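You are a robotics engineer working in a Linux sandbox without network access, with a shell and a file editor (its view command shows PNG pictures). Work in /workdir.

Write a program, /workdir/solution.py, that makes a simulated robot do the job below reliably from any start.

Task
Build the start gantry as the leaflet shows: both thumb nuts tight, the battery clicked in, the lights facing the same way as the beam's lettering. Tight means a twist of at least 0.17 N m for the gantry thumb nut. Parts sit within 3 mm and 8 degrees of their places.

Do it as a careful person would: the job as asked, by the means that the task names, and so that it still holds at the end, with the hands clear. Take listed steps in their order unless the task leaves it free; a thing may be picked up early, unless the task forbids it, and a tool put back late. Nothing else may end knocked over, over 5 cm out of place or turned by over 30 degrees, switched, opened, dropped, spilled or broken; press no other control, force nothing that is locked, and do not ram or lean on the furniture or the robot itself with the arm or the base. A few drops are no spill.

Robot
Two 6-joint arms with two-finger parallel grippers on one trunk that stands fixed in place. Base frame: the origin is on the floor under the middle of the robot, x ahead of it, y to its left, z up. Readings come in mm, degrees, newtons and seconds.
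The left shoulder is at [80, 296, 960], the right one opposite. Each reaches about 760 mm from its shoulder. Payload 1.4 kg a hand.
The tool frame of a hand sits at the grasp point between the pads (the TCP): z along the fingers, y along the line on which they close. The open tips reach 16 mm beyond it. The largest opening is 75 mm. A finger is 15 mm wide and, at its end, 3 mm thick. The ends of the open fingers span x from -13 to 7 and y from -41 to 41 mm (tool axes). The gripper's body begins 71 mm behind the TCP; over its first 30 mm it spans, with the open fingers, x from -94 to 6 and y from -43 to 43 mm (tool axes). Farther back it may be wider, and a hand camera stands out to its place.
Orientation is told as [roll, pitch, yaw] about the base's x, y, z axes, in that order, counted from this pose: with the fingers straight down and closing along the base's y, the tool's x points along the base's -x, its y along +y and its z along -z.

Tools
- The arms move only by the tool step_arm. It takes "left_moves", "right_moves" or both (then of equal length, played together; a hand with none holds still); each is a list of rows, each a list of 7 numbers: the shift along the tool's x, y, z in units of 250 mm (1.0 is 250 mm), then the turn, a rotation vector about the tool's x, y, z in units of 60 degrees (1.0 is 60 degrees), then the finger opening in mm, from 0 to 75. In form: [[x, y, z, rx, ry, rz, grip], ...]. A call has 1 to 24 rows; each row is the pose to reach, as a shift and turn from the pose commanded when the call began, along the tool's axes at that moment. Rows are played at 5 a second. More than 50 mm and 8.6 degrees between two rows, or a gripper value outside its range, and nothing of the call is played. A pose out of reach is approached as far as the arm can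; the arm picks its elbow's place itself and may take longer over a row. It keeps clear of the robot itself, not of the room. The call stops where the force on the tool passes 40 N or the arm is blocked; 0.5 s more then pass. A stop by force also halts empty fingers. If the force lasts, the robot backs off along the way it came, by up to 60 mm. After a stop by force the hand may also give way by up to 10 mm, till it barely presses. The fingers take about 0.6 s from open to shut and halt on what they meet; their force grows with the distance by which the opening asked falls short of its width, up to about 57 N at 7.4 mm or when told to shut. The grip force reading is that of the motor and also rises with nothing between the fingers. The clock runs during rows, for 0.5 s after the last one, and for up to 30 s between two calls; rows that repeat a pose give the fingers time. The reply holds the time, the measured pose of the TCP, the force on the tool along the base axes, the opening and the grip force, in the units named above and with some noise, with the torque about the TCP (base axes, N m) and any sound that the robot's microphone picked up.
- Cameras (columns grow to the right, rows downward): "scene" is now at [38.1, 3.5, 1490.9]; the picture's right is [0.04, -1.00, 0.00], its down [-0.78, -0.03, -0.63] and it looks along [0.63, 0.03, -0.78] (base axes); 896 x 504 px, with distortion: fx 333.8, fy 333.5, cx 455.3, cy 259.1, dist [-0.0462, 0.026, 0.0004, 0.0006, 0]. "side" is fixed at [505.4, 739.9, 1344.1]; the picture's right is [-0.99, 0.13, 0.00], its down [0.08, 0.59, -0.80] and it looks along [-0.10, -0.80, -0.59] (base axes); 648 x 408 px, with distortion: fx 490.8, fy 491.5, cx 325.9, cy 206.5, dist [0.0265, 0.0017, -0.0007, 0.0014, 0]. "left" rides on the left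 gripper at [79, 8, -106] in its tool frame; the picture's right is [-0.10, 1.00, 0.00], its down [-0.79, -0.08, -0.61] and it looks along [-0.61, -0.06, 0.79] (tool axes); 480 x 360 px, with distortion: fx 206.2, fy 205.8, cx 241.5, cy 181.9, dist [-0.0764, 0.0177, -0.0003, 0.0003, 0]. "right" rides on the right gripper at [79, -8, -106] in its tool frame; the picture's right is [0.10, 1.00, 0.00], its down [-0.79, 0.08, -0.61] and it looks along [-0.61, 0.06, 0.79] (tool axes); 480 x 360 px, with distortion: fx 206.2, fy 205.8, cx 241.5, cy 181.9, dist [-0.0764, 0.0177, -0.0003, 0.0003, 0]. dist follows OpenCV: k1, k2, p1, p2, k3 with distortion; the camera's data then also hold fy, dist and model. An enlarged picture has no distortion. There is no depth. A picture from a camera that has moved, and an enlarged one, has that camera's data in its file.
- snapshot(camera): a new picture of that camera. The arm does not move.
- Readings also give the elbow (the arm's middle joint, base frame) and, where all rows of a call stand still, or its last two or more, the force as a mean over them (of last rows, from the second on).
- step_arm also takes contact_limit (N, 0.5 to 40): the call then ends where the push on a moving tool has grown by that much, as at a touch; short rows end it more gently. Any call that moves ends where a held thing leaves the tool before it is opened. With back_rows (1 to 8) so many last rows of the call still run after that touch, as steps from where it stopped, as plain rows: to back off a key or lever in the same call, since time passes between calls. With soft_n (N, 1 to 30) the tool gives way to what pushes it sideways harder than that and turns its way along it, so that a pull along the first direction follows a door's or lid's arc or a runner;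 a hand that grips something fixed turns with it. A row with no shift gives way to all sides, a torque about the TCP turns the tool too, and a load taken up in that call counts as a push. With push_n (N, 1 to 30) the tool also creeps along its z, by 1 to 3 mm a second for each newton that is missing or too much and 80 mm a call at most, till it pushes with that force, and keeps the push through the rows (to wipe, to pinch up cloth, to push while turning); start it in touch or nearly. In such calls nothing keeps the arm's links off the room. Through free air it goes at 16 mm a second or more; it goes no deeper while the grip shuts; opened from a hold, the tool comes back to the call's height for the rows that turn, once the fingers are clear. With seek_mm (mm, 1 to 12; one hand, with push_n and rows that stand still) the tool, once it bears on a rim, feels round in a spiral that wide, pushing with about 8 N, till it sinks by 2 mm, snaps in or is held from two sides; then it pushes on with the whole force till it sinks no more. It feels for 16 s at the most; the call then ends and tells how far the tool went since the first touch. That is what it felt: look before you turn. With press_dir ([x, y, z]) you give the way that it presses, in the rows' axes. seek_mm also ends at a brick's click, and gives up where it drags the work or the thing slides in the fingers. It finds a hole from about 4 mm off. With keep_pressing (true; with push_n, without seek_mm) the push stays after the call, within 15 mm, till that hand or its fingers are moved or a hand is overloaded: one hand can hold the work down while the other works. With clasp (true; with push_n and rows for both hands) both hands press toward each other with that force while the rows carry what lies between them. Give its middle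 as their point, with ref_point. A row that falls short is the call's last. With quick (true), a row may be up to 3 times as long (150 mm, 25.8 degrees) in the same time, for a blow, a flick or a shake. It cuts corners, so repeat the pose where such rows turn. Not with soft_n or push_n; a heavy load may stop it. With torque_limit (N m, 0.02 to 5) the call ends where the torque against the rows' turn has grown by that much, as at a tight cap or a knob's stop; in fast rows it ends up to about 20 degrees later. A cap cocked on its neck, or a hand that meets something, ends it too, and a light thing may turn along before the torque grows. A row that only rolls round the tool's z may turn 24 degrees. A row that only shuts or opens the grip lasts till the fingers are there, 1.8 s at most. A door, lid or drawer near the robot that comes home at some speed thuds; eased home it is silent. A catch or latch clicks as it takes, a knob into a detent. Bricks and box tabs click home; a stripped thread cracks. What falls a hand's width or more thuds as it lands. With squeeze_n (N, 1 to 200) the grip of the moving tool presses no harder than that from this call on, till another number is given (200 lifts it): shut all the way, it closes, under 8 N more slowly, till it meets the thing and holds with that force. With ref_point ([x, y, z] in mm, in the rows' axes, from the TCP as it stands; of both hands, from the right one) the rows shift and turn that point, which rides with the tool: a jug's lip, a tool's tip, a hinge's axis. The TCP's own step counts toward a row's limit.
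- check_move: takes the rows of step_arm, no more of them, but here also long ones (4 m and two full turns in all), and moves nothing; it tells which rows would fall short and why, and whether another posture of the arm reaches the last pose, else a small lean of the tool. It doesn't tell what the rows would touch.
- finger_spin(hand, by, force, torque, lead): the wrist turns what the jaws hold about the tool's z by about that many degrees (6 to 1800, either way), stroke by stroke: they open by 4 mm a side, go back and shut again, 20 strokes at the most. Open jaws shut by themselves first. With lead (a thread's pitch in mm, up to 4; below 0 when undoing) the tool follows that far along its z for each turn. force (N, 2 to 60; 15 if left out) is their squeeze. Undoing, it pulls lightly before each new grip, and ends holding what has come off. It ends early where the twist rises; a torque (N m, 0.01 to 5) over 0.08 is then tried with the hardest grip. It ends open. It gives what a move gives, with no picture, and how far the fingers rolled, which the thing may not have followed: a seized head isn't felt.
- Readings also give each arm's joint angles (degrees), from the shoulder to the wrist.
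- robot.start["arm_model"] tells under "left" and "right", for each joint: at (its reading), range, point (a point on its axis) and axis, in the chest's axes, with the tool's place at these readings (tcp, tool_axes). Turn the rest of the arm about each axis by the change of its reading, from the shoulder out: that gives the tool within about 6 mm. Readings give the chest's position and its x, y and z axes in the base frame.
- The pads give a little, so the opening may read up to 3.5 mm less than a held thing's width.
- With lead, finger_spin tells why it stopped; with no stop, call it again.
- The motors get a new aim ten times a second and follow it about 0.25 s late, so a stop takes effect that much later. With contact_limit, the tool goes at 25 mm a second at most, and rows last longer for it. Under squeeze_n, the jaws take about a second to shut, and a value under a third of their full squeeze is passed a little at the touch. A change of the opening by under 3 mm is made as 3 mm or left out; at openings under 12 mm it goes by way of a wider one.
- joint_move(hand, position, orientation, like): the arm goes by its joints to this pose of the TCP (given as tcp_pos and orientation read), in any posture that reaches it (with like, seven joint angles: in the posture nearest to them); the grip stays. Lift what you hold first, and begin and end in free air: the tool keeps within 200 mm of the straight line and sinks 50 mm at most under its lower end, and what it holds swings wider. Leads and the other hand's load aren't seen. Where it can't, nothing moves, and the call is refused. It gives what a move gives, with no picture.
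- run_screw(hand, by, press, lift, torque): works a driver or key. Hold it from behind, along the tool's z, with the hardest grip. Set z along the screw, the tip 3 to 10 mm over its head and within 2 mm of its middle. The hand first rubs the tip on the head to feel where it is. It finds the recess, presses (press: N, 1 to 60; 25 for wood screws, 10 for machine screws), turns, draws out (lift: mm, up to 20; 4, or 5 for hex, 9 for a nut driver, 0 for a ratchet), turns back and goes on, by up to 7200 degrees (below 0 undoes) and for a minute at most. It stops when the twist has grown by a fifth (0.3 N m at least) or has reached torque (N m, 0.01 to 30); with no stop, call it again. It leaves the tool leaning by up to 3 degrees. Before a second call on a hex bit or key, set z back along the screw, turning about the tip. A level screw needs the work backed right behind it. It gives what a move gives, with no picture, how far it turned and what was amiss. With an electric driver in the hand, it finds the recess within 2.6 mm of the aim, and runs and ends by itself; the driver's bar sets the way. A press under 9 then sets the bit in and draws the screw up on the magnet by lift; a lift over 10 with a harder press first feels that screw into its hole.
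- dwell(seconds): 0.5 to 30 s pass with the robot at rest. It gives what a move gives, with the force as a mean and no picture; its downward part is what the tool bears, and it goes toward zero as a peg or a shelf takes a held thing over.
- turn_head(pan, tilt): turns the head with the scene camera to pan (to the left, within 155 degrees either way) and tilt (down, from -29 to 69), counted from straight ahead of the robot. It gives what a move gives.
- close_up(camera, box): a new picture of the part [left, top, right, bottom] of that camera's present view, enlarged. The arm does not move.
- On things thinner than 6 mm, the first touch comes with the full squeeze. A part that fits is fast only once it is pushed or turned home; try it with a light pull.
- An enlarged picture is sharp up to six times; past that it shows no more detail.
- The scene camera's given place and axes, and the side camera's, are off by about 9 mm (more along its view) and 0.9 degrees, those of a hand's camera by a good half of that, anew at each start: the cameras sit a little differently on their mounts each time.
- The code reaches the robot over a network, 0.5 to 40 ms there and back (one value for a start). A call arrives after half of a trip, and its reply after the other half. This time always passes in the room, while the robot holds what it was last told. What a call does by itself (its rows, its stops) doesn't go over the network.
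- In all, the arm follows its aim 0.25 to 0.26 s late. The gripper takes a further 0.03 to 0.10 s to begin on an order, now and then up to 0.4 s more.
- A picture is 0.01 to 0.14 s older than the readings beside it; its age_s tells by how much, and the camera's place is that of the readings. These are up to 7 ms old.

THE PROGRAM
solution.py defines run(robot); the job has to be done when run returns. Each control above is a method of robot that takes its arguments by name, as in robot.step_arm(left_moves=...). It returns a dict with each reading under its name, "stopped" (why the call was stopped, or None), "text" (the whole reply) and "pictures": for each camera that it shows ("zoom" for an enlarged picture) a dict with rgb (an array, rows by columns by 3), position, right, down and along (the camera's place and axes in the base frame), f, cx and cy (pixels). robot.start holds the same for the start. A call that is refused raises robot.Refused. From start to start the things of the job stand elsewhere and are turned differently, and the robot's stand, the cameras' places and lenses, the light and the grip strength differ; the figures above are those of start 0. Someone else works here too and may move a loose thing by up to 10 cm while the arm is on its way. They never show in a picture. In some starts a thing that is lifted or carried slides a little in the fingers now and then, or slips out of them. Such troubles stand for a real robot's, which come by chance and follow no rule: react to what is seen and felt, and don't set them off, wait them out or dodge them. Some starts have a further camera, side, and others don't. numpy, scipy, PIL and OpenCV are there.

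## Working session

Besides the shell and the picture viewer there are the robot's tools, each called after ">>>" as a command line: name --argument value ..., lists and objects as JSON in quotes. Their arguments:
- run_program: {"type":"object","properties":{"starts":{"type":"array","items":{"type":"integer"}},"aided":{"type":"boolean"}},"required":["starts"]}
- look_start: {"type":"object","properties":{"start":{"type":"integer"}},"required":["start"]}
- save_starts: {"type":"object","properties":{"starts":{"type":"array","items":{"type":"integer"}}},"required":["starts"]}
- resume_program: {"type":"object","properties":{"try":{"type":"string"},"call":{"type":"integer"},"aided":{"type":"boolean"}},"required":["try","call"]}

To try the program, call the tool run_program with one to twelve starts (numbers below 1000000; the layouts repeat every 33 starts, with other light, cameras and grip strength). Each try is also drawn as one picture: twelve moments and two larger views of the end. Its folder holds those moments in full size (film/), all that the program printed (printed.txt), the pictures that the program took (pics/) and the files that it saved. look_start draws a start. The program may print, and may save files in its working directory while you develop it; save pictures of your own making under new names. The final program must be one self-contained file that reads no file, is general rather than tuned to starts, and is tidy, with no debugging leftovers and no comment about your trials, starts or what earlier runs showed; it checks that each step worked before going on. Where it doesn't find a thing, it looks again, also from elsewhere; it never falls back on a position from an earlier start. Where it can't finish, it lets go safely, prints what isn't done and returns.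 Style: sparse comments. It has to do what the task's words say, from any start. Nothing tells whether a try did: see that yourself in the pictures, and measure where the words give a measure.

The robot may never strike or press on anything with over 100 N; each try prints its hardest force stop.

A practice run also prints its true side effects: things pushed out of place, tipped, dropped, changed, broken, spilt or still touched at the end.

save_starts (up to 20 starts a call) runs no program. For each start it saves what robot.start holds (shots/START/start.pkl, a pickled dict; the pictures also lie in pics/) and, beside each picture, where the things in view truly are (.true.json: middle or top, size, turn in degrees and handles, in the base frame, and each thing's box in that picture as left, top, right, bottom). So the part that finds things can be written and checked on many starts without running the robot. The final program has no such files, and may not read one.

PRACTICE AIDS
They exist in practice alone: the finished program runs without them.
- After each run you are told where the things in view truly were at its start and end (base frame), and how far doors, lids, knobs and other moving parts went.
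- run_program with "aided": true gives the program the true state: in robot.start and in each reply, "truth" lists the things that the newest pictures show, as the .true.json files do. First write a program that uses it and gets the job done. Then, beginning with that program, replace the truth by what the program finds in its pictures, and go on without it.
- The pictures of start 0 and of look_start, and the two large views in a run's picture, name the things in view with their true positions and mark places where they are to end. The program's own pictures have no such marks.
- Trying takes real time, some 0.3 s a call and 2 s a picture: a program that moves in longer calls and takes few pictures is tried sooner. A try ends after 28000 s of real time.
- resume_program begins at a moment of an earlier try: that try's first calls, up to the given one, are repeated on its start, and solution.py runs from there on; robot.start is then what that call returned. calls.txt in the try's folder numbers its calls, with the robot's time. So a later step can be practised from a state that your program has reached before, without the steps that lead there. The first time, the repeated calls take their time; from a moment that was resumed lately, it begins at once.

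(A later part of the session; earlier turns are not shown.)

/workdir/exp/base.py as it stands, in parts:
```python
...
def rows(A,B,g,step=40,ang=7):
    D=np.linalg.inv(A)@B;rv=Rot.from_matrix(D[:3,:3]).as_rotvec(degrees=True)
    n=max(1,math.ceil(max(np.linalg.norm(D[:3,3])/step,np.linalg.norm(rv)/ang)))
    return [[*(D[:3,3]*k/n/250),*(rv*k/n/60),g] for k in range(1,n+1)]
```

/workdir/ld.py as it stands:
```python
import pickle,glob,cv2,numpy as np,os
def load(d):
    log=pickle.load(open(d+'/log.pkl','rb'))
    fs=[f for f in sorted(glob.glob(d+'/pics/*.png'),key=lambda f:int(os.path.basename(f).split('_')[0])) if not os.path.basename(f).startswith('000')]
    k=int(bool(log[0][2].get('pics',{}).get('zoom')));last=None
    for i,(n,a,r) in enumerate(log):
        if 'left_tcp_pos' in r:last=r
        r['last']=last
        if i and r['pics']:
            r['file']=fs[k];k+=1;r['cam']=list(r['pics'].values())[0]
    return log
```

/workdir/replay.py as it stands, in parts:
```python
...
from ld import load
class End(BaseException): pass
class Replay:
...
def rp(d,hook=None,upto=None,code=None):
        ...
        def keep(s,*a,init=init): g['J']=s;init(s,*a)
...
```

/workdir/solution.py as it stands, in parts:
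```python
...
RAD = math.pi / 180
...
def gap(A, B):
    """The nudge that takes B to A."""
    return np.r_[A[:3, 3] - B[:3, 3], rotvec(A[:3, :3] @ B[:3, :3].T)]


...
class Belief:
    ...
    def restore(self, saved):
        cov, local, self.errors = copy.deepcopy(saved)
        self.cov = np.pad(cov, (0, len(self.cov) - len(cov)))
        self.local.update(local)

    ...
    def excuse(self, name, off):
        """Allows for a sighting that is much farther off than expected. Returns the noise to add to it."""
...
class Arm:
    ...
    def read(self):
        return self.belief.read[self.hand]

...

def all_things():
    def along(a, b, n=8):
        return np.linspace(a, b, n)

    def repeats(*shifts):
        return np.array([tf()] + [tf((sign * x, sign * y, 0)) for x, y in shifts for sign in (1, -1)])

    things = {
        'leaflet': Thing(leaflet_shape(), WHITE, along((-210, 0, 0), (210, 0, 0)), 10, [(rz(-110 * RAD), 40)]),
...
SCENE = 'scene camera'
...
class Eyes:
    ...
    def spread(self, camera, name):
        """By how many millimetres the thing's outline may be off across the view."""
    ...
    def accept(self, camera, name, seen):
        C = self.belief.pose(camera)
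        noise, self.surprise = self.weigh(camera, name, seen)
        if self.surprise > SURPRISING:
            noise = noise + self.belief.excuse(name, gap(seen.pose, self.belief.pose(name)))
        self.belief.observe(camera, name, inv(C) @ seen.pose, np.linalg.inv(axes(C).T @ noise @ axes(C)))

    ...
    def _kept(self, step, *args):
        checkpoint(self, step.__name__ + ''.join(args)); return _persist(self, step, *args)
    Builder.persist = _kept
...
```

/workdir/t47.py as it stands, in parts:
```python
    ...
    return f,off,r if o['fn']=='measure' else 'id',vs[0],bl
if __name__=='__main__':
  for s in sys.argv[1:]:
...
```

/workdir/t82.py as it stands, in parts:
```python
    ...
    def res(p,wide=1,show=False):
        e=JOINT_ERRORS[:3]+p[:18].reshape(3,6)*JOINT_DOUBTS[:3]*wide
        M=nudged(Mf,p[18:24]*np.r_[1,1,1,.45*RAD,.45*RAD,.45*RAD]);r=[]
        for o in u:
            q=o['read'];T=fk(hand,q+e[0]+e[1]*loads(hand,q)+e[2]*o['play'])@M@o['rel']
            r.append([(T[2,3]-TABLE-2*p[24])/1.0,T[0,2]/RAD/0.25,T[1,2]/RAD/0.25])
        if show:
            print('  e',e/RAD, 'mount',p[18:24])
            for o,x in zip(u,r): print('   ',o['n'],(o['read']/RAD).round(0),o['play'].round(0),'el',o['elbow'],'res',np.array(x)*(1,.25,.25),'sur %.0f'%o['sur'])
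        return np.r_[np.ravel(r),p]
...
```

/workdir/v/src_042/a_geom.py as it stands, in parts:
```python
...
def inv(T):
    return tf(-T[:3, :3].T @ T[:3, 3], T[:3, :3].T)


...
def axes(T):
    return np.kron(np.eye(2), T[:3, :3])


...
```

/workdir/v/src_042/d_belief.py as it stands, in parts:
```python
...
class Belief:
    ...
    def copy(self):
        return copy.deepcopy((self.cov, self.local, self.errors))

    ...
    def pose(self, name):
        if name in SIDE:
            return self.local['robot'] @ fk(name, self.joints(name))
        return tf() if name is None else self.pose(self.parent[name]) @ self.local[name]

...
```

```bash
cd /workdir; grep -nE "belief\.(local|parent|cov|errors|play|read)\b[^ ]* *[-+*@]?= " src/*.py; grep -nE "belief\.(observe|put|loosen|restore|copy|hand_over|relabel|moved|reset|excuse|shift)\(" src/*.py | cut -c1-170; sed -n 290,441p src/f_eyes.py
```

```text
src/e_arm.py:69:        self.belief.moved(self.hand, read_joints(reply, self.hand), last_way)
src/f_eyes.py:105:            belief.put(hand + ' camera', hand, tf(MOUNT * (1, SIDE[hand], 1), M[:3, :3]), variance((4.5, 3, 5.5), 0.45))
src/f_eyes.py:110:        self.belief.put(SCENE, 'robot', camera_pose(picture), variance(8, 0.8))
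src/f_eyes.py:220:        self.belief.relabel(name, self.things[name].guises[k])
src/f_eyes.py:232:            before = self.belief.copy()
src/f_eyes.py:233:            self.belief.loosen(name, cov, about)
src/f_eyes.py:236:                self.belief.restore(before)
src/f_eyes.py:266:            noise = noise + self.belief.excuse(name, gap(seen.pose, self.belief.pose(name)))
src/f_eyes.py:267:        self.belief.observe(camera, name, inv(C) @ seen.pose, np.linalg.inv(axes(C).T @ noise @ axes(C)))
src/f_eyes.py:294:        self.belief.put('table', None, T, variance((40, 40, 0.1), (0.01, 0.01, 10)))
src/f_eyes.py:427:        self.belief.put(name, None, seen.pose, np.zeros((6, 6)))
src/f_eyes.py:439:        self.belief.put(name, None, T, np.zeros((6, 6)))
src/f_eyes.py:440:        self.belief.loosen(name, variance((shift, shift, 0.3 + 0.3 * lying), (0.2 + lying, 0.2 + lying, yaw)),
src/h_job.py:38:        self.belief.hand_over(name, None)
src/h_job.py:166:        arm, taken, agreeing, before = self.arms[hand], [], 0, self.belief.copy()
src/h_job.py:180:                self.belief.restore(before)
src/h_job.py:227:                self.belief.loosen(name, variance((4, 4, 0), (0, 0, 5)))
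src/h_job.py:247:            self.belief.loosen(name, variance((4, 4, 0), (0, 0, 5)))
src/h_job.py:254:        belief.relabel(name, move.twin)
src/h_job.py:265:        belief.hand_over(name, hand)
src/h_job.py:266:        belief.loosen(name, variance((0.7, 3, 0.7), (3, 1.5, 4)), G[:3, 3])
src/h_job.py:271:        belief.observe(hand, name, squared, M.T @ np.linalg.inv(variance((1e3, 0.3, 1e3), (0.6, 1e3, 0.6))) @ M)
src/h_job.py:275:        about, before, tries = inv(self.belief.local[name])[:3, 3], self.belief.copy(), []
src/h_job.py:279:            self.belief.restore(before)
src/h_job.py:280:            self.belief.loosen(name, sliding(shift, angle), about)
src/h_job.py:284:            tries += [(self.eyes.merit - handicap, self.belief.copy())] * found
src/h_job.py:286:            self.belief.restore(max(tries, key=lambda found: found[0])[1])
src/h_job.py:308:        self.belief.hand_over(name, parent)
src/h_job.py:438:            self.belief.loosen('base', variance((3, 3, 0), (0, 0, 1)))
src/i_build.py:53:        self.ignorance, self.attempts, self.stuck = self.belief.copy(), collections.Counter(), collections.Counter()
src/i_build.py:73:        self.belief.restore(self.ignorance)
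src/i_build.py:111:            self.belief.relabel('base', HALF_TURN)
src/i_build.py:276:        self.belief.put('base', None, tf(np.r_[np.mean(rods, axis=0)[:2], TABLE], rz(math.atan2(along[1], along[0]))),
src/i_build.py:291:        flat = self.belief.copy()
src/i_build.py:292:        self.belief.loosen('base', variance((3, 3, 6), (3, 3, 1)))
src/i_build.py:301:        self.belief.restore(flat)
src/i_build.py:378:        self.belief.put(name, seat.parent, S, seat.play)
src/i_build.py:388:        self.belief.loosen('base', variance((1, 1, 0.02), (0.02, 0.02, 0.4)))
src/i_build.py:408:                self.belief.loosen(name, sliding(0.15, 0.2))
src/i_build.py:479:            self.belief.loosen(name, np.outer(sight, sight))
src/i_build.py:481:            self.belief.observe(seat.parent, name, felt,
src/i_build.py:527:            self.belief.relabel(name, END_OVER_END)
src/i_build.py:575:        self.belief.put(name, seat.parent, S, variance((1, 1, 2), (2, 2, 3)))
src/i_build.py:585:                    self.belief.put(name, seat.parent, S, seat.play)
src/i_build.py:655:            self.belief.loosen(name, variance((0.1, 0.1, 0.7), (0.2, 0.2, 0)))
        corner = R @ (np.percentile(edge @ R[:, 0], 88), np.percentile(grid[top] @ R[:, 1], 0.3))
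        T = tf(np.r_[corner, TABLE], rz(heading(R)))
        seen = fit([view], table_shape(), T, np.linalg.inv(variance((15, 15, 4), (0.4, 0.4, 2))), (), 16)
        self.trace([view], 'table', seen, ())  #D
        self.belief.put('table', None, T, variance((40, 40, 0.1), (0.01, 0.01, 10)))
        self.accept(SCENE, 'table', seen._replace(information=np.linalg.inv(variance((4, 4, 8), (2, 2, 0.5)))))
        depth, along = ((edge - corner) @ R).T
        notch = (depth < -70) & (depth > -300) & (along > 60) & (along < TABLE_WIDTH - 60)
        if notch.sum() > 40:
            self.find(view, 'leaflet', [np.r_[np.median(edge[notch], axis=0), TABLE]])

    def on_table(self, points, margin):
        x, y, _ = apply(inv(self.belief.pose('table')), points).T
        return (x < -margin) & (x > margin - TABLE_DEPTH) & (y > margin) & (y < TABLE_WIDTH - margin)

    def suspects(self, view, name, count):
        """The spots on the table where a picture shows the thing's colour, and no known thing accounts for it."""
        thing, free = self.things[name], np.ones(view.size[::-1], np.float32)
        for other in self.known:
            for block, half in self.shape(other).blocks if other != name else ():
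                uv, depth = view.project(apply(self.belief.pose(other) @ block, (half + 1.5) * CUBE))
                if depth.min() > 20:
                    cv2.fillConvexPoly(free, cv2.convexHull(uv.astype(np.int32)), 0.4 * (other[:-1] == name[:-1]))
        heat = view.colour(thing.colour) * free
        heat = view.blurred(heat, 0.6 * thing.girth) - 1.5 * view.blurred(heat, 2.2 * thing.girth)
        heat *= np.minimum(4 * view.blurred(view.colour(WOOD), 3 * thing.girth), 1)
        for hand, arm in self.arms.items():
            P, radii = arm_balls(hand, arm.q, arm.width)
            radii = radii + 3 + 2 * math.sqrt(np.trace(self.belief.doubt(view.camera, hand)[:3, :3]) / 3)
            for (u, v), depth, radius in zip(*view.project(P), radii):
                if depth > 2 * radius + 20:
                    cv2.circle(heat, (int(u), int(v)), int(radius * view.f / depth), 0, -1)
        step = min(8, thing.girth)
        grid = np.stack(np.meshgrid(np.arange(150, 900, step), np.arange(-650, 620, step), 0.0), -1).reshape(-1, 3)
        grid = grid[self.on_table(grid, 0)]
        reach = np.linalg.norm(thing.spine[-1] - thing.spine[0]) / 2
        best, spots = np.zeros(len(grid)), grid.copy()
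        for R, period in thing.rests[:2 if thing.colour == GREY else 1]:
            level = reach > 0 and abs((R @ unit(thing.spine[-1] - thing.spine[0]))[2]) < 0.5
            span = min(period, 180) * RAD
            turns = math.ceil(span * reach / thing.girth * 1.5) if level else 1
            for yaw in np.linspace(0, span, turns, endpoint=False):
                spine = apply(resting(thing.shape, rz(yaw) @ R, (0, 0)), thing.spine)
                uv = view.project((grid[:, None] + spine).reshape(-1, 3))[0].reshape(len(grid), -1, 2)
                score = np.sqrt((sample(heat, uv.swapaxes(0, 1)).T * view.holds(uv)).clip(0)).mean(1) ** 2
                spots[score > best] = grid[score > best] + spine.mean(0)
                best = np.maximum(best, score)
        for other in self.known:
            if other != name and other[:-1] == name[:-1]:
                best[np.linalg.norm((spots - self.corners(other).mean(0))[:, :2], axis=1) < 24] = 0
        for other, point in self.phantoms:
            if other[:-1] == name[:-1] and view.camera == SCENE:
                best[np.linalg.norm((spots - point)[:, :2], axis=1) < 20] *= 0.1
        found = []
        while len(found) < count and best.max() > 0.03:
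            found.append(spots[best.argmax()].copy())
            best[np.linalg.norm((spots - found[-1])[:, :2], axis=1) < 30 + 0.4 * reach] = 0
        return found

    def identify(self, view, name, point, span, believed=None):
        """The best fit of a thing that rests on the table near a point; its usual and its believed pose count more."""
        thing = self.things[name]
        blockers = self.blockers(view, name, point, thing.shape.reach + span)
        starts = guesses(view, thing.shape, thing.rests, thing.spine.mean(0), point, span, blockers,
                         min(8, 2 * len(thing.rests)))
        tried = [self.examine(view, name, T, span, blockers) for T in starts + [believed] * (believed is not None)]

        def merit(f):
            usual = ((f.pose @ thing.twins)[:, 2, :3] @ thing.rests[0][0][2]).max() > 0.9
            favour = usual + 1.6 * (believed is not None and f is tried[-1])
            backwards = name.endswith('light') and self.facing(view, name, f.pose, blockers) < 0
            return f.score + favour * (4 + 0.05 * f.length) - 30 * backwards

        best = max(tried, key=merit)
        for mm in (-14, -7, 7, 14) if best.backed < 0.75 else ():
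            centre = apply(best.pose, thing.shape.centre)
            turned = tf(centre, rz(min(1 / thing.shape.reach, RAD) * mm)) @ tf(-centre) @ best.pose
            tried.insert(0, self.examine(view, name, turned, 10, blockers))
        for T in max(tried, key=lambda f: f.score).pose @ thing.guises[1:]:
            tried.insert(0, self.examine(view, name, settled(thing, T), max(10, thing.shape.reach / 8), blockers))
        best = max(tried, key=merit)
        if name == 'battery' and self.upended(view, best.pose, blockers):
            best = best._replace(pose=best.pose @ END_OVER_END)
        self.trace([view], name, best, blockers, tried)  #D
        return best

    def upended(self, view, T, blockers):
        """Whether the battery's band is at the other end than in this pose; where it doesn't show, as last believed."""
        facing = unit(apply(inv(T), view.pose[:3, 3]))[1]
        P = apply(T, [(x, 8.5 * np.sign(facing), z) for z in (38.6, 7.4) for x in np.linspace(-10, 10, 11)])
        uv = view.project(P)[0]
        red, green, _ = sample(view.image, uv[None])[0].T * (view.holds(uv) & ~view.hidden(P, blockers))
        here, there = np.median((green - red).reshape(2, -1), axis=1) * (abs(facing) > 0.19)
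        agreement = T[:3, 2] @ self.belief.pose('battery')[:3, 2] if 'battery' in self.belief.local else 0
        return here + 6 * agreement < there

    def examine(self, view, name, T, span, blockers):
        shape = self.shape(name)
        T = slide(view, shape, T, span / 5, blockers, level=True)
        prior = np.linalg.inv(variance((10, 10, 1.2 if shape.reach < 100 else 8), (1, 1, 12)))
        return fit([view], shape, T, prior, blockers, 1.5 + shape.reach / 60)

    def taken(self, name, T):
        """Whether another known thing is where this one would be."""
        centres = [apply(self.belief.pose(other), self.shape(other).centre) for other in self.known if other != name]
        return any(np.linalg.norm(centre - apply(T, self.shape(name).centre)) < 16 for centre in centres)

    def shows_enough(self, view, name, T):
        """Whether a picture would hold enough of a thing to tell how it lies."""
        shape = self.shape(name)
        P, blockers = apply(T, shape.skin[::7, :3]), self.blockers(view, name, apply(T, shape.centre), shape.reach)
        shown = view.holds(view.project(P)[0]) & ~view.hidden(P, blockers)
        return view.camera == SCENE or shown.mean() > (0.9 if shape.reach > 100 else 0.6)

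    def find(self, view, name, points=None):
        """Searches a picture for a thing that rests on the table, and looks closer at what may be it."""
        thing, found = self.things[name], []
        view.pose = self.belief.pose(view.camera)
        span = 12 + 0.2 * thing.shape.reach
        for point in points or self.suspects(view, name, 4):
            close = self.picture(view.camera, point, span + (1.1 if len(thing.spine) > 1 else 1.5) * thing.shape.reach)
            seen = self.identify(close, name, point, span)
            if not self.taken(name, seen.pose) and self.shows_enough(close, name, seen.pose):
                found.append(seen)
                if seen.backed > 0.7 and seen.coloured > 0.3 and seen.length > 60:
                    break
        found = [f for f in found if f.backed > max(self.least(name), 0.55) and f.coloured > 0 and f.length > 55
                 and self.on_table(apply(f.pose, thing.shape.centre), 0)]
        if found:
            seen = max(found, key=lambda f: f.score)
            if name in self.belief.local:
                seen = seen._replace(pose=seen.pose @ nearest_twin(thing, seen.pose, self.belief.pose(name)))
            self.lay(view.camera, name, seen)
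        return bool(found)

    def lay(self, camera, name, seen):
        """Starts afresh with a thing that was seen resting on the table."""
        self.belief.put(name, None, seen.pose, np.zeros((6, 6)))
        self.lay_as_is(name, 40, 30)
        self.votes[name] *= 0
        self.doubted.discard(name)
        self.accept(camera, name, seen)
        if name not in self.known:
            self.known.append(name)

    def lay_as_is(self, name, shift=3, yaw=5):
        """Lets a thing rest on the table where it is believed to be, in the nearest tilt in which it can lie."""
        T = settled(self.things[name], self.belief.pose(name))
        lying = T[2, 2] < 0.9
        self.belief.put(name, None, T, np.zeros((6, 6)))
        self.belief.loosen(name, variance((shift, shift, 0.3 + 0.3 * lying), (0.2 + lying, 0.2 + lying, yaw)),
                           self.shape(name).centre)
```

```bash
cd /workdir; cat > t83.py <<'E'
"""t83.py RUN_startS upto: records the filter's top-level operations -> v/ops_RUN.pkl"""
import replay,sys,pickle,copy,numpy as np
ops=[];depth=[0];saved={};keep=[]
def hook(g):
    g['checkpoint']=lambda *a:None;g['Eyes'].trace=lambda *a:None
    B=g['Belief'];E=g['Eyes'];inv=g['inv'];axes=g['axes']
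    def wrap(name):
        f=getattr(B,name)
        def w(self,*a,**k):
            top=depth[0]==0;depth[0]+=1
            if top and name not in('copy','restore','__init__'): ops.append((name,copy.deepcopy(a),copy.deepcopy(k)))
            try: r=f(self,*a,**k)
            finally: depth[0]-=1
            if top and name=='copy': keep.append(r);saved[id(r)]=len(keep);ops.append(('copy',len(keep)))
            if top and name=='restore': ops.append(('restore',saved[id(a[0])]))
            return r
        setattr(B,name,w)
    for n in '__init__ observe put loosen restore copy hand_over relabel moved'.split(): wrap(n)
    acc=E.accept
    def a(self,camera,name,seen):
        C=self.belief.pose(camera)
        ops.append(('accept',camera,name,inv(C)@seen.pose,axes(C).T@seen.information@axes(C),seen.length,seen.backed,{h:a.width for h,a in self.arms.items()},len(self.robot.log)))
        depth[0]+=1
        try: acc(self,camera,name,seen)
        finally: depth[0]-=1
    E.accept=a
replay.rp('runs/'+sys.argv[1],hook,int(sys.argv[2]))
pickle.dump(ops,open(f'v/ops_{sys.argv[1]}.pkl','wb'));print(sys.argv[1],len(ops),[o[-1] for o in ops if o[0]=='accept'][-1])
E
sed -i 's#os.makedirs(./workdir/v/rp.,exist_ok=True);os.chdir(./workdir/v/rp.)#os.makedirs(RP,exist_ok=True);os.chdir(RP)#; s#^class End#RP=os.environ.get("RP","/workdir/v/rp")\nclass End#' replay.py
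export OMP_NUM_THREADS=1
(for s in 042_start250 042_start263 040_start200 037_start143 042_start254 042_start257 042_start259 038_start183; do RP=/workdir/v/rp1 python3 t83.py $s 750 | tail -1; done) & (for s in 042_start253 042_start251 040_start208 042_start256 042_start258 042_start260 042_start261 042_start262; do RP=/workdir/v/rp2 python3 t83.py $s 750 | tail -1; done); wait
```

```text
042_start250 1034 750
042_start253 1069 747
042_start251 1006 750
042_start263 1015 749
040_start208 997 750
040_start200 1011 746
042_start256 1005 749
037_start143 1016 751
042_start258 1017 750
042_start254 1004 750
042_start260 1004 745
042_start257 963 735
042_start261 1001 746
042_start259 1017 751
042_start262 1010 749
038_start183 1002 742
```

```bash
cd /workdir; grep -n "Seen\b.*namedtuple\|namedtuple" src/*.py; cat > t84.py <<'E'
"""t84.py CODE [-v RUN]: replays the filter's operations with this code"""
import sys,pickle,glob,copy,types,collections,numpy as np
np.set_printoptions(precision=1,suppress=True,linewidth=200)
Seen=collections.namedtuple('Seen','pose information length backed')
def play(g,f,verbose=False):
    ops=pickle.load(open(f,'rb'));b=g['Belief']();e=g['Eyes'].__new__(g['Eyes']);e.belief=b;e.things=g['THINGS'];e.arms={h:types.SimpleNamespace(width=75) for h in g['SIDE']}
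    saved={};rows=[];RAD=g['RAD'];axes=g['axes'];gap=g['gap'];fresh={}
    for o in ops:
        if o[0]=='copy': saved[o[1]]=b.copy()
        elif o[0]=='restore': b.restore(saved[o[1]])
        elif o[0]=='accept':
            _,cam,name,rel,info,L,bk,w,n=o
            for h in w: e.arms[h].width=w[h]
            C=b.pose(cam);s=Seen(C@rel,axes(C)@info@axes(C).T,L,bk);pre=gap(s.pose,b.pose(name));sp=e.spread(cam,name) if name!='table' else 0
            e.accept(cam,name,s);post=gap(b.pose(cam)@rel,b.pose(name))
            rows.append((n,cam,name,L,e.surprise,pre,post,sp))
            if verbose and (name=='base' or e.surprise>25): print(n,cam[:5],name,'L%d'%L,'sur %.0f'%e.surprise,'sp %.1f'%sp,pre/np.r_[1,1,1,RAD,RAD,RAD],post/np.r_[1,1,1,RAD,RAD,RAD],b.errors[cam.split()[0]][0]/RAD if cam[0]!='s' else '')
        else: getattr(b,o[0])(*copy.deepcopy(o[1]),**copy.deepcopy(o[2]))
    base=[r for r in rows if r[2]=='base' and r[3]>900 and r[1][0]!='s' and r[0]>66];hand=[r for r in rows if r[1][0]!='s' and r[0]>66 and r[2] not in g['SIDE']]
    tilt=np.array([np.hypot(*r[6][3:5])/RAD for r in base]);pre=np.array([np.hypot(*r[5][3:5])/RAD for r in base])
    return [len(base),(tilt>0.5).sum(),10*np.sqrt((tilt**2).mean()),10*np.sqrt((pre**2).mean()),sum(r[4]>25 for r in hand),np.mean([min(r[4],50) for r in hand]),np.sqrt(np.mean([min(np.linalg.norm(r[5][:3]),12)**2 for r in hand])),np.mean([r[7] for r in hand]),sum(r[4]>25 for r in rows if r[1][0]=='s' and r[0]>66)]
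def load(code,patch=None):
    g={'__name__':'x'};src=open(code).read()
    for a,c in patch or ():
        assert src.count(a)==1,a;src=src.replace(a,c)
    exec(src,g);g['THINGS']=g['all_things']();return g
def table(g):
    R=[]
    print('run               n  post>.5 post10 pre10 sur>25 meansur prepos spread scene')
    for f in sorted(glob.glob('v/ops_*.pkl')): R.append(play(g,f));print(f[6:-4],np.array(R[-1]))
    print('mean        ',np.mean(R,0).round(2).tolist())
if __name__=='__main__':
    g=load(sys.argv[1])
    if len(sys.argv)>2: print(play(g,f'v/ops_{sys.argv[2]}.pkl',True))
    else: table(g)
E
export OMP_NUM_THREADS=1; time python3 t84.py solution.py; python3 t84.py solution.py 042_start250 | head -30
```

```text
src/c_vision.py:210:Fit = collections.namedtuple('Fit', 'score pose information backed length coloured')
src/g_plan.py:321:Move = collections.namedtuple('Move', 'hand grasp twin stop cost')
src/i_build.py:7:Seat = collections.namedtuple('Seat', 'parent poses entry tips inside play')
run               n  post>.5 post10 pre10 sur>25 meansur prepos spread scene
037_start143 [84.   10.    4.12  4.69 17.    5.61  2.11  1.13  0.  ]
038_start183 [55.    3.    2.34  3.01 14.    5.52  2.    0.95  0.  ]
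040_start200 [82.    5.    3.85  4.53  9.    5.05  1.82  0.88  0.  ]
040_start208 [81.   12.    3.8   4.1  63.   14.86  3.66  1.08  0.  ]
042_start250 [ 77.    49.    13.49  13.69 124.    24.98   3.24   1.28   2.  ]
042_start251 [59.    0.    1.1   1.7   2.    2.76  2.06  0.99  1.  ]
042_start253 [105.    30.     7.81   8.09  74.    14.65   2.35   1.36   0.  ]
042_start254 [85.    1.    1.17  1.77  1.    2.95  1.67  1.2   0.  ]
042_start256 [70.    1.    1.24  1.93  3.    3.95  1.69  0.98  0.  ]
042_start257 [77.    0.    0.77  1.51  1.    2.39  1.54  1.15  0.  ]
042_start258 [66.    0.    0.86  1.48  1.    2.47  1.59  1.05  0.  ]
042_start259 [72.    0.    1.03  1.83  2.    3.27  1.55  0.96  0.  ]
042_start260 [61.    0.    0.96  1.46  1.    2.66  1.64  0.92  0.  ]
042_start261 [79.    0.    0.96  1.62  4.    3.48  1.88  1.01  0.  ]
042_start262 [64.    0.    0.82  1.44  0.    2.83  1.7   1.    0.  ]
042_start263 [61.    1.    1.29  1.91 26.    7.83  2.41  1.08  0.  ]
mean         [73.62, 7.0, 2.85, 3.42, 21.38, 6.58, 2.06, 1.06, 0.19]
9 scene base L2641 sur 3 sp 80.3 [-0.31 -1.03 -0.53 -0.75  0.22  0.  ] [ 0.08  0.02 -0.13 -0.03  0.02 -0.01] 
24 left  base L2380 sur 2 sp 26.3 [  0.47   7.31 -10.98   0.31   1.89   2.17] [-0.02  0.    0.02  0.03  0.02  0.02] [-0.48 -1.07 -0.24  0.27 -0.71  1.6 ]
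28 left  base L1956 sur 3 sp 2.4 [ 1.29  3.94  0.81  0.36  0.09 -0.1 ] [-0.    0.05  0.1   0.02 -0.03 -0.02] [-0.88 -0.1  -1.34  0.21 -0.76  1.21]
32 left  base L1735 sur 7 sp 1.6 [-0.8   0.65 -2.12 -0.46  0.51 -0.06] [ 0.12  0.   -0.16 -0.17  0.19 -0.14] [-1.    0.06 -2.05  0.53 -0.48  1.24]
38 right base L2072 sur 9 sp 33.3 [-2.33 35.77  4.62  2.27 -2.73  2.7 ] [-0.01 -0.01  0.04 -0.01 -0.04  0.01] [-2.38 -0.63  0.42  3.79  0.88  0.55]
43 right base L2308 sur 71 sp 4.7 [-8.56  0.99  8.51 -0.17 -3.4   0.61] [-0.    0.    8.48 -0.16 -3.42  0.  ] [-2.4  -0.63  0.41  3.78  0.91  0.57]
47 right base L2549 sur 35 sp 3.9 [11.48  8.77  5.6   1.36 -1.    0.16] [ 0.01  0.    5.39  1.31 -0.94  0.01] [-2.39 -0.61  0.36  3.85  0.92  0.64]
50 scene base L2640 sur 43 sp 1.9 [-3.22 -9.47 -0.09 -0.07  0.17 -0.74] [ 0.02  0.01 -0.07 -0.05  0.14 -0.  ] 
72 left  base L1554 sur 11 sp 1.2 [-0.83  2.72 -0.52  0.05  0.26  0.15] [-0.25  0.26  0.21 -0.07  0.1  -0.09] [-0.91  0.12 -0.84 -0.   -0.45  1.27]
114 left  base L1965 sur 10 sp 1.4 [0.11 2.97 0.07 0.04 0.2  0.01] [-0.03  0.07  0.02 -0.09  0.16 -0.06] [-0.66 -0.66 -0.08  0.06 -0.45  1.47]
116 left  base L1623 sur 5 sp 0.9 [ 0.3  -1.07  0.62 -0.21  0.17 -0.07] [-0.01 -0.02 -0.02 -0.07  0.18 -0.05] [-0.66 -0.71 -0.13  0.07 -0.44  1.54]
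118 left  base L1528 sur 8 sp 0.8 [ 0.71  1.1  -0.71  0.08  0.07  0.05] [ 0.06  0.01 -0.09 -0.04  0.09 -0.04] [-0.68 -0.65 -0.08  0.05 -0.43  1.47]
126 right base L2175 sur 39 sp 2.3 [ 7.71 -2.57  5.02 -0.16 -1.5  -0.13] [-0.01 -0.02  4.97 -0.14 -1.47 -0.  ] [-2.32  0.36 -2.4   5.77  0.6   1.25]
128 right base L2025 sur 22 sp 1.5 [-2.38  1.2   2.92  0.47 -0.08  0.31] [-0.18 -0.08  0.2   0.13  0.06  0.05] [-2.32  0.51 -2.87  5.74  0.47  1.25]
130 right base L1977 sur 5 sp 1.0 [-0.84 -0.21  0.62  0.1  -0.11  0.07] [-0.16 -0.2   0.23  0.05 -0.07  0.02] [-2.3   0.46 -2.86  5.77  0.45  1.29]
144 left  base L1590 sur 6 sp 3.8 [-3.86  1.43  0.35 -0.19  0.48  1.38] [-0.03  0.01  0.02 -0.02  0.17 -0.01] [-0.77 -0.72 -0.1   0.1  -0.39  1.45]
146 right base L2197 sur 45 sp 2.1 [ 3.81 -0.23  2.61 -0.15 -1.61  0.07] [-0.   -0.01  2.44 -0.12 -1.57  0.  ] [-2.31  0.36 -2.82  5.74  0.42  1.32]
147 left  base L1590 sur 1 sp 8.9 [-3.45  0.12  0.03 -0.01  0.27 -0.06] [-0.01  0.01  0.01  0.    0.   -0.  ] [-0.78 -0.74 -0.09  0.1  -0.38  1.44]
148 right base L2197 sur 40 sp 1.4 [ 2.67 -0.16  2.34 -0.15 -1.8   0.09] [-0.01 -0.02  2.13 -0.13 -1.75  0.01] [-2.28  0.33 -2.77  5.71  0.43  1.37]
168 left  base L1028 sur 57 sp 1.4 [-5.03 -0.27  1.    0.43  1.33 -0.01] [-0.02  0.03  0.95  0.44  1.32  0.01] [-0.77 -0.73 -0.07  0.04 -0.38  1.41]
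172 right base L1102 sur 74 sp 1.9 [12.6  -0.61  2.08  0.12 -2.85 -0.9 ] [-0.04 -0.04  1.99  0.09 -2.81 -0.01] [-2.3   0.42 -2.8   5.73  0.42  1.36]
181 scene tower 1 L875 sur 4848 sp 43.4 [ -0.     0.    -0.86 -24.29  83.75   0.41] [  0.1    0.05  -0.79 -24.72  83.62   0.02] 
231 right base L2168 sur 71 sp 4.4 [-6.05 -1.75  2.8  -0.03 -2.12  0.82] [-0.01 -0.02  2.63 -0.02 -2.1   0.  ] [-2.25  0.43 -2.68  5.67  0.42  1.39]
236 right base L2871 sur 67 sp 1.1 [ 0.03 -0.08  2.9   0.   -2.15 -0.03] [ 0.01 -0.04  2.75  0.   -2.12 -0.01] [-2.25  0.44 -2.67  5.67  0.41  1.4 ]
236 right tower 1 L600 sur 69 sp 1.3 [ 0.01 -2.6   1.18 -0.26 -2.17  0.45] [-0.02 -0.02  0.01 -0.01  0.    0.02] [-2.25  0.44 -2.66  5.66  0.41  1.41]
241 left  tower 1 L626 sur 55 sp 1.0 [ 0.18  2.48 -1.02  0.17  1.97 -0.24] [ 0.02  0.04  0.    0.02 -0.01 -0.02] [-0.78 -0.8   0.07 -0.02 -0.4   1.28]
243 right base L2826 sur 73 sp 0.8 [-0.02  0.02  2.59  0.01 -2.11  0.  ] [-0.01  0.    2.5   0.01 -2.09 -0.  ] [-2.25  0.46 -2.64  5.65  0.41  1.43]
243 right tower 1 L606 sur 56 sp 0.8 [-0.39 -2.32  0.54 -0.15 -1.93  0.37] [-0.03 -0.04  0.02 -0.01  0.    0.03] [-2.26  0.47 -2.63  5.65  0.41  1.44]
248 left  tower 1 L612 sur 56 sp 0.6 [ 0.35  2.26 -0.42  0.13  1.92 -0.4 ] [ 0.01  0.02 -0.    0.01 -0.   -0.03] [-0.81 -0.79  0.06 -0.03 -0.4   1.29]
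250 right base L2891 sur 70 sp 1.5 [-0.11  0.01  2.48 -0.01 -2.02  0.01] [-0.01 -0.02  2.41 -0.01 -2.01 -0.  ] [-2.26  0.49 -2.62  5.64  0.41  1.45]
real	0m22.815s
user	0m22.790s
sys	0m0.016s
Traceback (most recent call last):
  File "/workdir/t84.py", line 34, in <module>
    if len(sys.argv)>2: print(play(g,f'v/ops_{sys.argv[2]}.pkl',True))
                              ~~~~^^^^^^^^^^^^^^^^^^^^^^^^^^^^^^^^^^^
  File "/workdir/t84.py", line 17, in play
    if verbose and (name=='base' or e.surprise>25): print(n,cam[:5],name,'L%d'%L,'sur %.0f'%e.surprise,'sp %.1f'%sp,pre/np.r_[1,1,1,RAD,RAD,RAD],post/np.r_[1,1,1,RAD,RAD,RAD],b.errors[cam.split()[0]][0]/RAD if cam[0]!='s' else '')
                                                    ~~~~~^^^^^^^^^^^^^^^^^^^^^^^^^^^^^^^^^^^^^^^^^^^^^^^^^^^^^^^^^^^^^^^^^^^^^^^^^^^^^^^^^^^^^^^^^^^^^^^^^^^^^^^^^^^^^^^^^^^^^^^^^^^^^^^^^^^^^^^^^^^^^^^^^^^^^^^^^^^^^^^^^^^^^^^^^^^^^
BrokenPipeError: [Errno 32] Broken pipe
```

```bash
cd /workdir; cat > t85.py <<'E'
import sys,t84,numpy as np,glob
def variant(z,r,w,lmin=900,gv=0):
    return [("""            noise = noise + self.belief.excuse(name, gap(seen.pose, self.belief.pose(name)))
""",f"""            off = gap(seen.pose, self.belief.pose(name))
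            more = self.belief.excuse(name, off)
            if name == 'base' and camera != SCENE and seen.length > {lmin}:
                size = max(np.linalg.norm(off[3:5]), abs(off[2]) / 400)
                at = self.belief.slot[camera.split()[0]]
                self.belief.cov[at, at] += (size * np.outer(({z}, {gv}, 0, {r}), {w})).ravel() ** 2
            else:
                noise = noise + more
""")]
W1=(0.4,0.6,0.8,1,1,1);W2=(0.2,0.3,0.4,1,1,1)
V={'a':variant(0.5,0.7,W1),'b':variant(1,0,W1),'c':variant(0.3,1,W2),'d':variant(0,1,W2),'e':variant(0.7,0.7,W2),'f':variant(0.15,0.3,W2),'g':variant(0.3,0.7,W2,gv=0.15),'h':variant(1,1,W1)}
for k in sys.argv[1]:
    g=t84.load('solution.py',V[k]);R=np.array([t84.play(g,f) for f in sorted(glob.glob('v/ops_*.pkl'))])
    print(k,R.mean(0).round(2).tolist(),'\n   sur>25',R[:,4].astype(int),'\n   post',R[:,1].astype(int),'\n   prepos',R[:,6].round(1),flush=True)
E
export OMP_NUM_THREADS=1; python3 t85.py aceg > v/a.txt & python3 t85.py bdfh > v/b.txt; wait; cat v/a.txt v/b.txt
```

```text
a [73.62, 0.0, 1.02, 2.38, 11.31, 4.7, 1.98, 1.08, 0.19] 
   sur>25 [ 7 15  8 26 54  2 32  1  2  1  1  2  1  4  0 25] 
   post [0 0 0 0 0 0 0 0 0 0 0 0 0 0 0 0] 
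   prepos [2.  2.  2.  2.7 3.4 2.1 2.  1.6 1.7 1.5 1.6 1.6 1.6 1.9 1.7 2.4]
c [73.62, 0.0, 1.02, 2.43, 11.56, 4.87, 2.02, 1.07, 0.19] 
   sur>25 [ 7 15  8 27 56  2 34  1  2  1  1  2  1  4  0 24] 
   post [0 0 0 0 0 0 0 0 0 0 0 0 0 0 0 0] 
   prepos [2.  2.  2.  2.6 4.  2.1 2.1 1.6 1.7 1.5 1.6 1.6 1.6 1.9 1.7 2.5]
e [73.62, 0.0, 1.03, 2.36, 11.25, 4.79, 2.01, 1.08, 0.19] 
   sur>25 [ 7 15  8 26 56  2 32  1  2  1  1  2  1  4  0 22] 
   post [0 0 0 0 0 0 0 0 0 0 0 0 0 0 0 0] 
   prepos [2.  2.  2.1 2.6 4.  2.1 2.  1.6 1.7 1.5 1.6 1.6 1.6 1.9 1.7 2.2]
g [73.62, 0.0, 1.01, 2.39, 11.06, 4.76, 2.0, 1.08, 0.19] 
   sur>25 [ 7  6 11 27 56  2 32  1  2  1  1  2  1  4  0 24] 
   post [0 0 0 0 0 0 0 0 0 0 0 0 0 0 0 0] 
   prepos [2.  1.9 2.1 2.7 3.5 2.1 2.  1.6 1.7 1.5 1.6 1.5 1.6 1.9 1.7 2.5]
b [73.62, 0.19, 1.06, 2.35, 11.31, 4.78, 1.98, 1.07, 0.19] 
   sur>25 [ 7  6  8 23 67  2 31  1  3  1  1  2  1  4  0 24] 
   post [0 0 0 0 0 0 3 0 0 0 0 0 0 0 0 0] 
   prepos [2.  1.9 2.  2.8 3.1 2.1 2.  1.7 1.7 1.5 1.6 1.5 1.6 1.9 1.7 2.3]
d [73.62, 0.0, 1.01, 2.59, 11.56, 4.88, 1.99, 1.06, 0.19] 
   sur>25 [ 7  6  9 28 60  2 31  1  3  1  1  2  1  4  0 29] 
   post [0 0 0 0 0 0 0 0 0 0 0 0 0 0 0 0] 
   prepos [2.  1.9 1.9 2.4 3.7 2.1 2.  1.7 1.7 1.5 1.6 1.6 1.6 1.9 1.7 2.7]
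f [73.62, 0.0, 1.07, 2.36, 11.25, 4.87, 1.97, 1.05, 0.19] 
   sur>25 [ 7  7 10 27 57  2 31  1  3  1  1  2  1  4  0 26] 
   post [0 0 0 0 0 0 0 0 0 0 0 0 0 0 0 0] 
   prepos [2.  1.9 2.  2.5 3.6 2.1 1.9 1.6 1.7 1.5 1.6 1.6 1.6 1.9 1.7 2.4]
h [73.62, 0.19, 1.04, 2.4, 10.75, 4.65, 1.98, 1.11, 0.19] 
   sur>25 [ 5 15  5 23 52  2 38  1  3  1  1  2  1  4  0 19] 
   post [0 0 0 0 0 0 3 0 0 0 0 0 0 0 0 0] 
   prepos [2.  2.  1.8 2.8 3.5 2.1 2.1 1.6 1.8 1.5 1.6 1.5 1.6 1.9 1.7 2.3]
```

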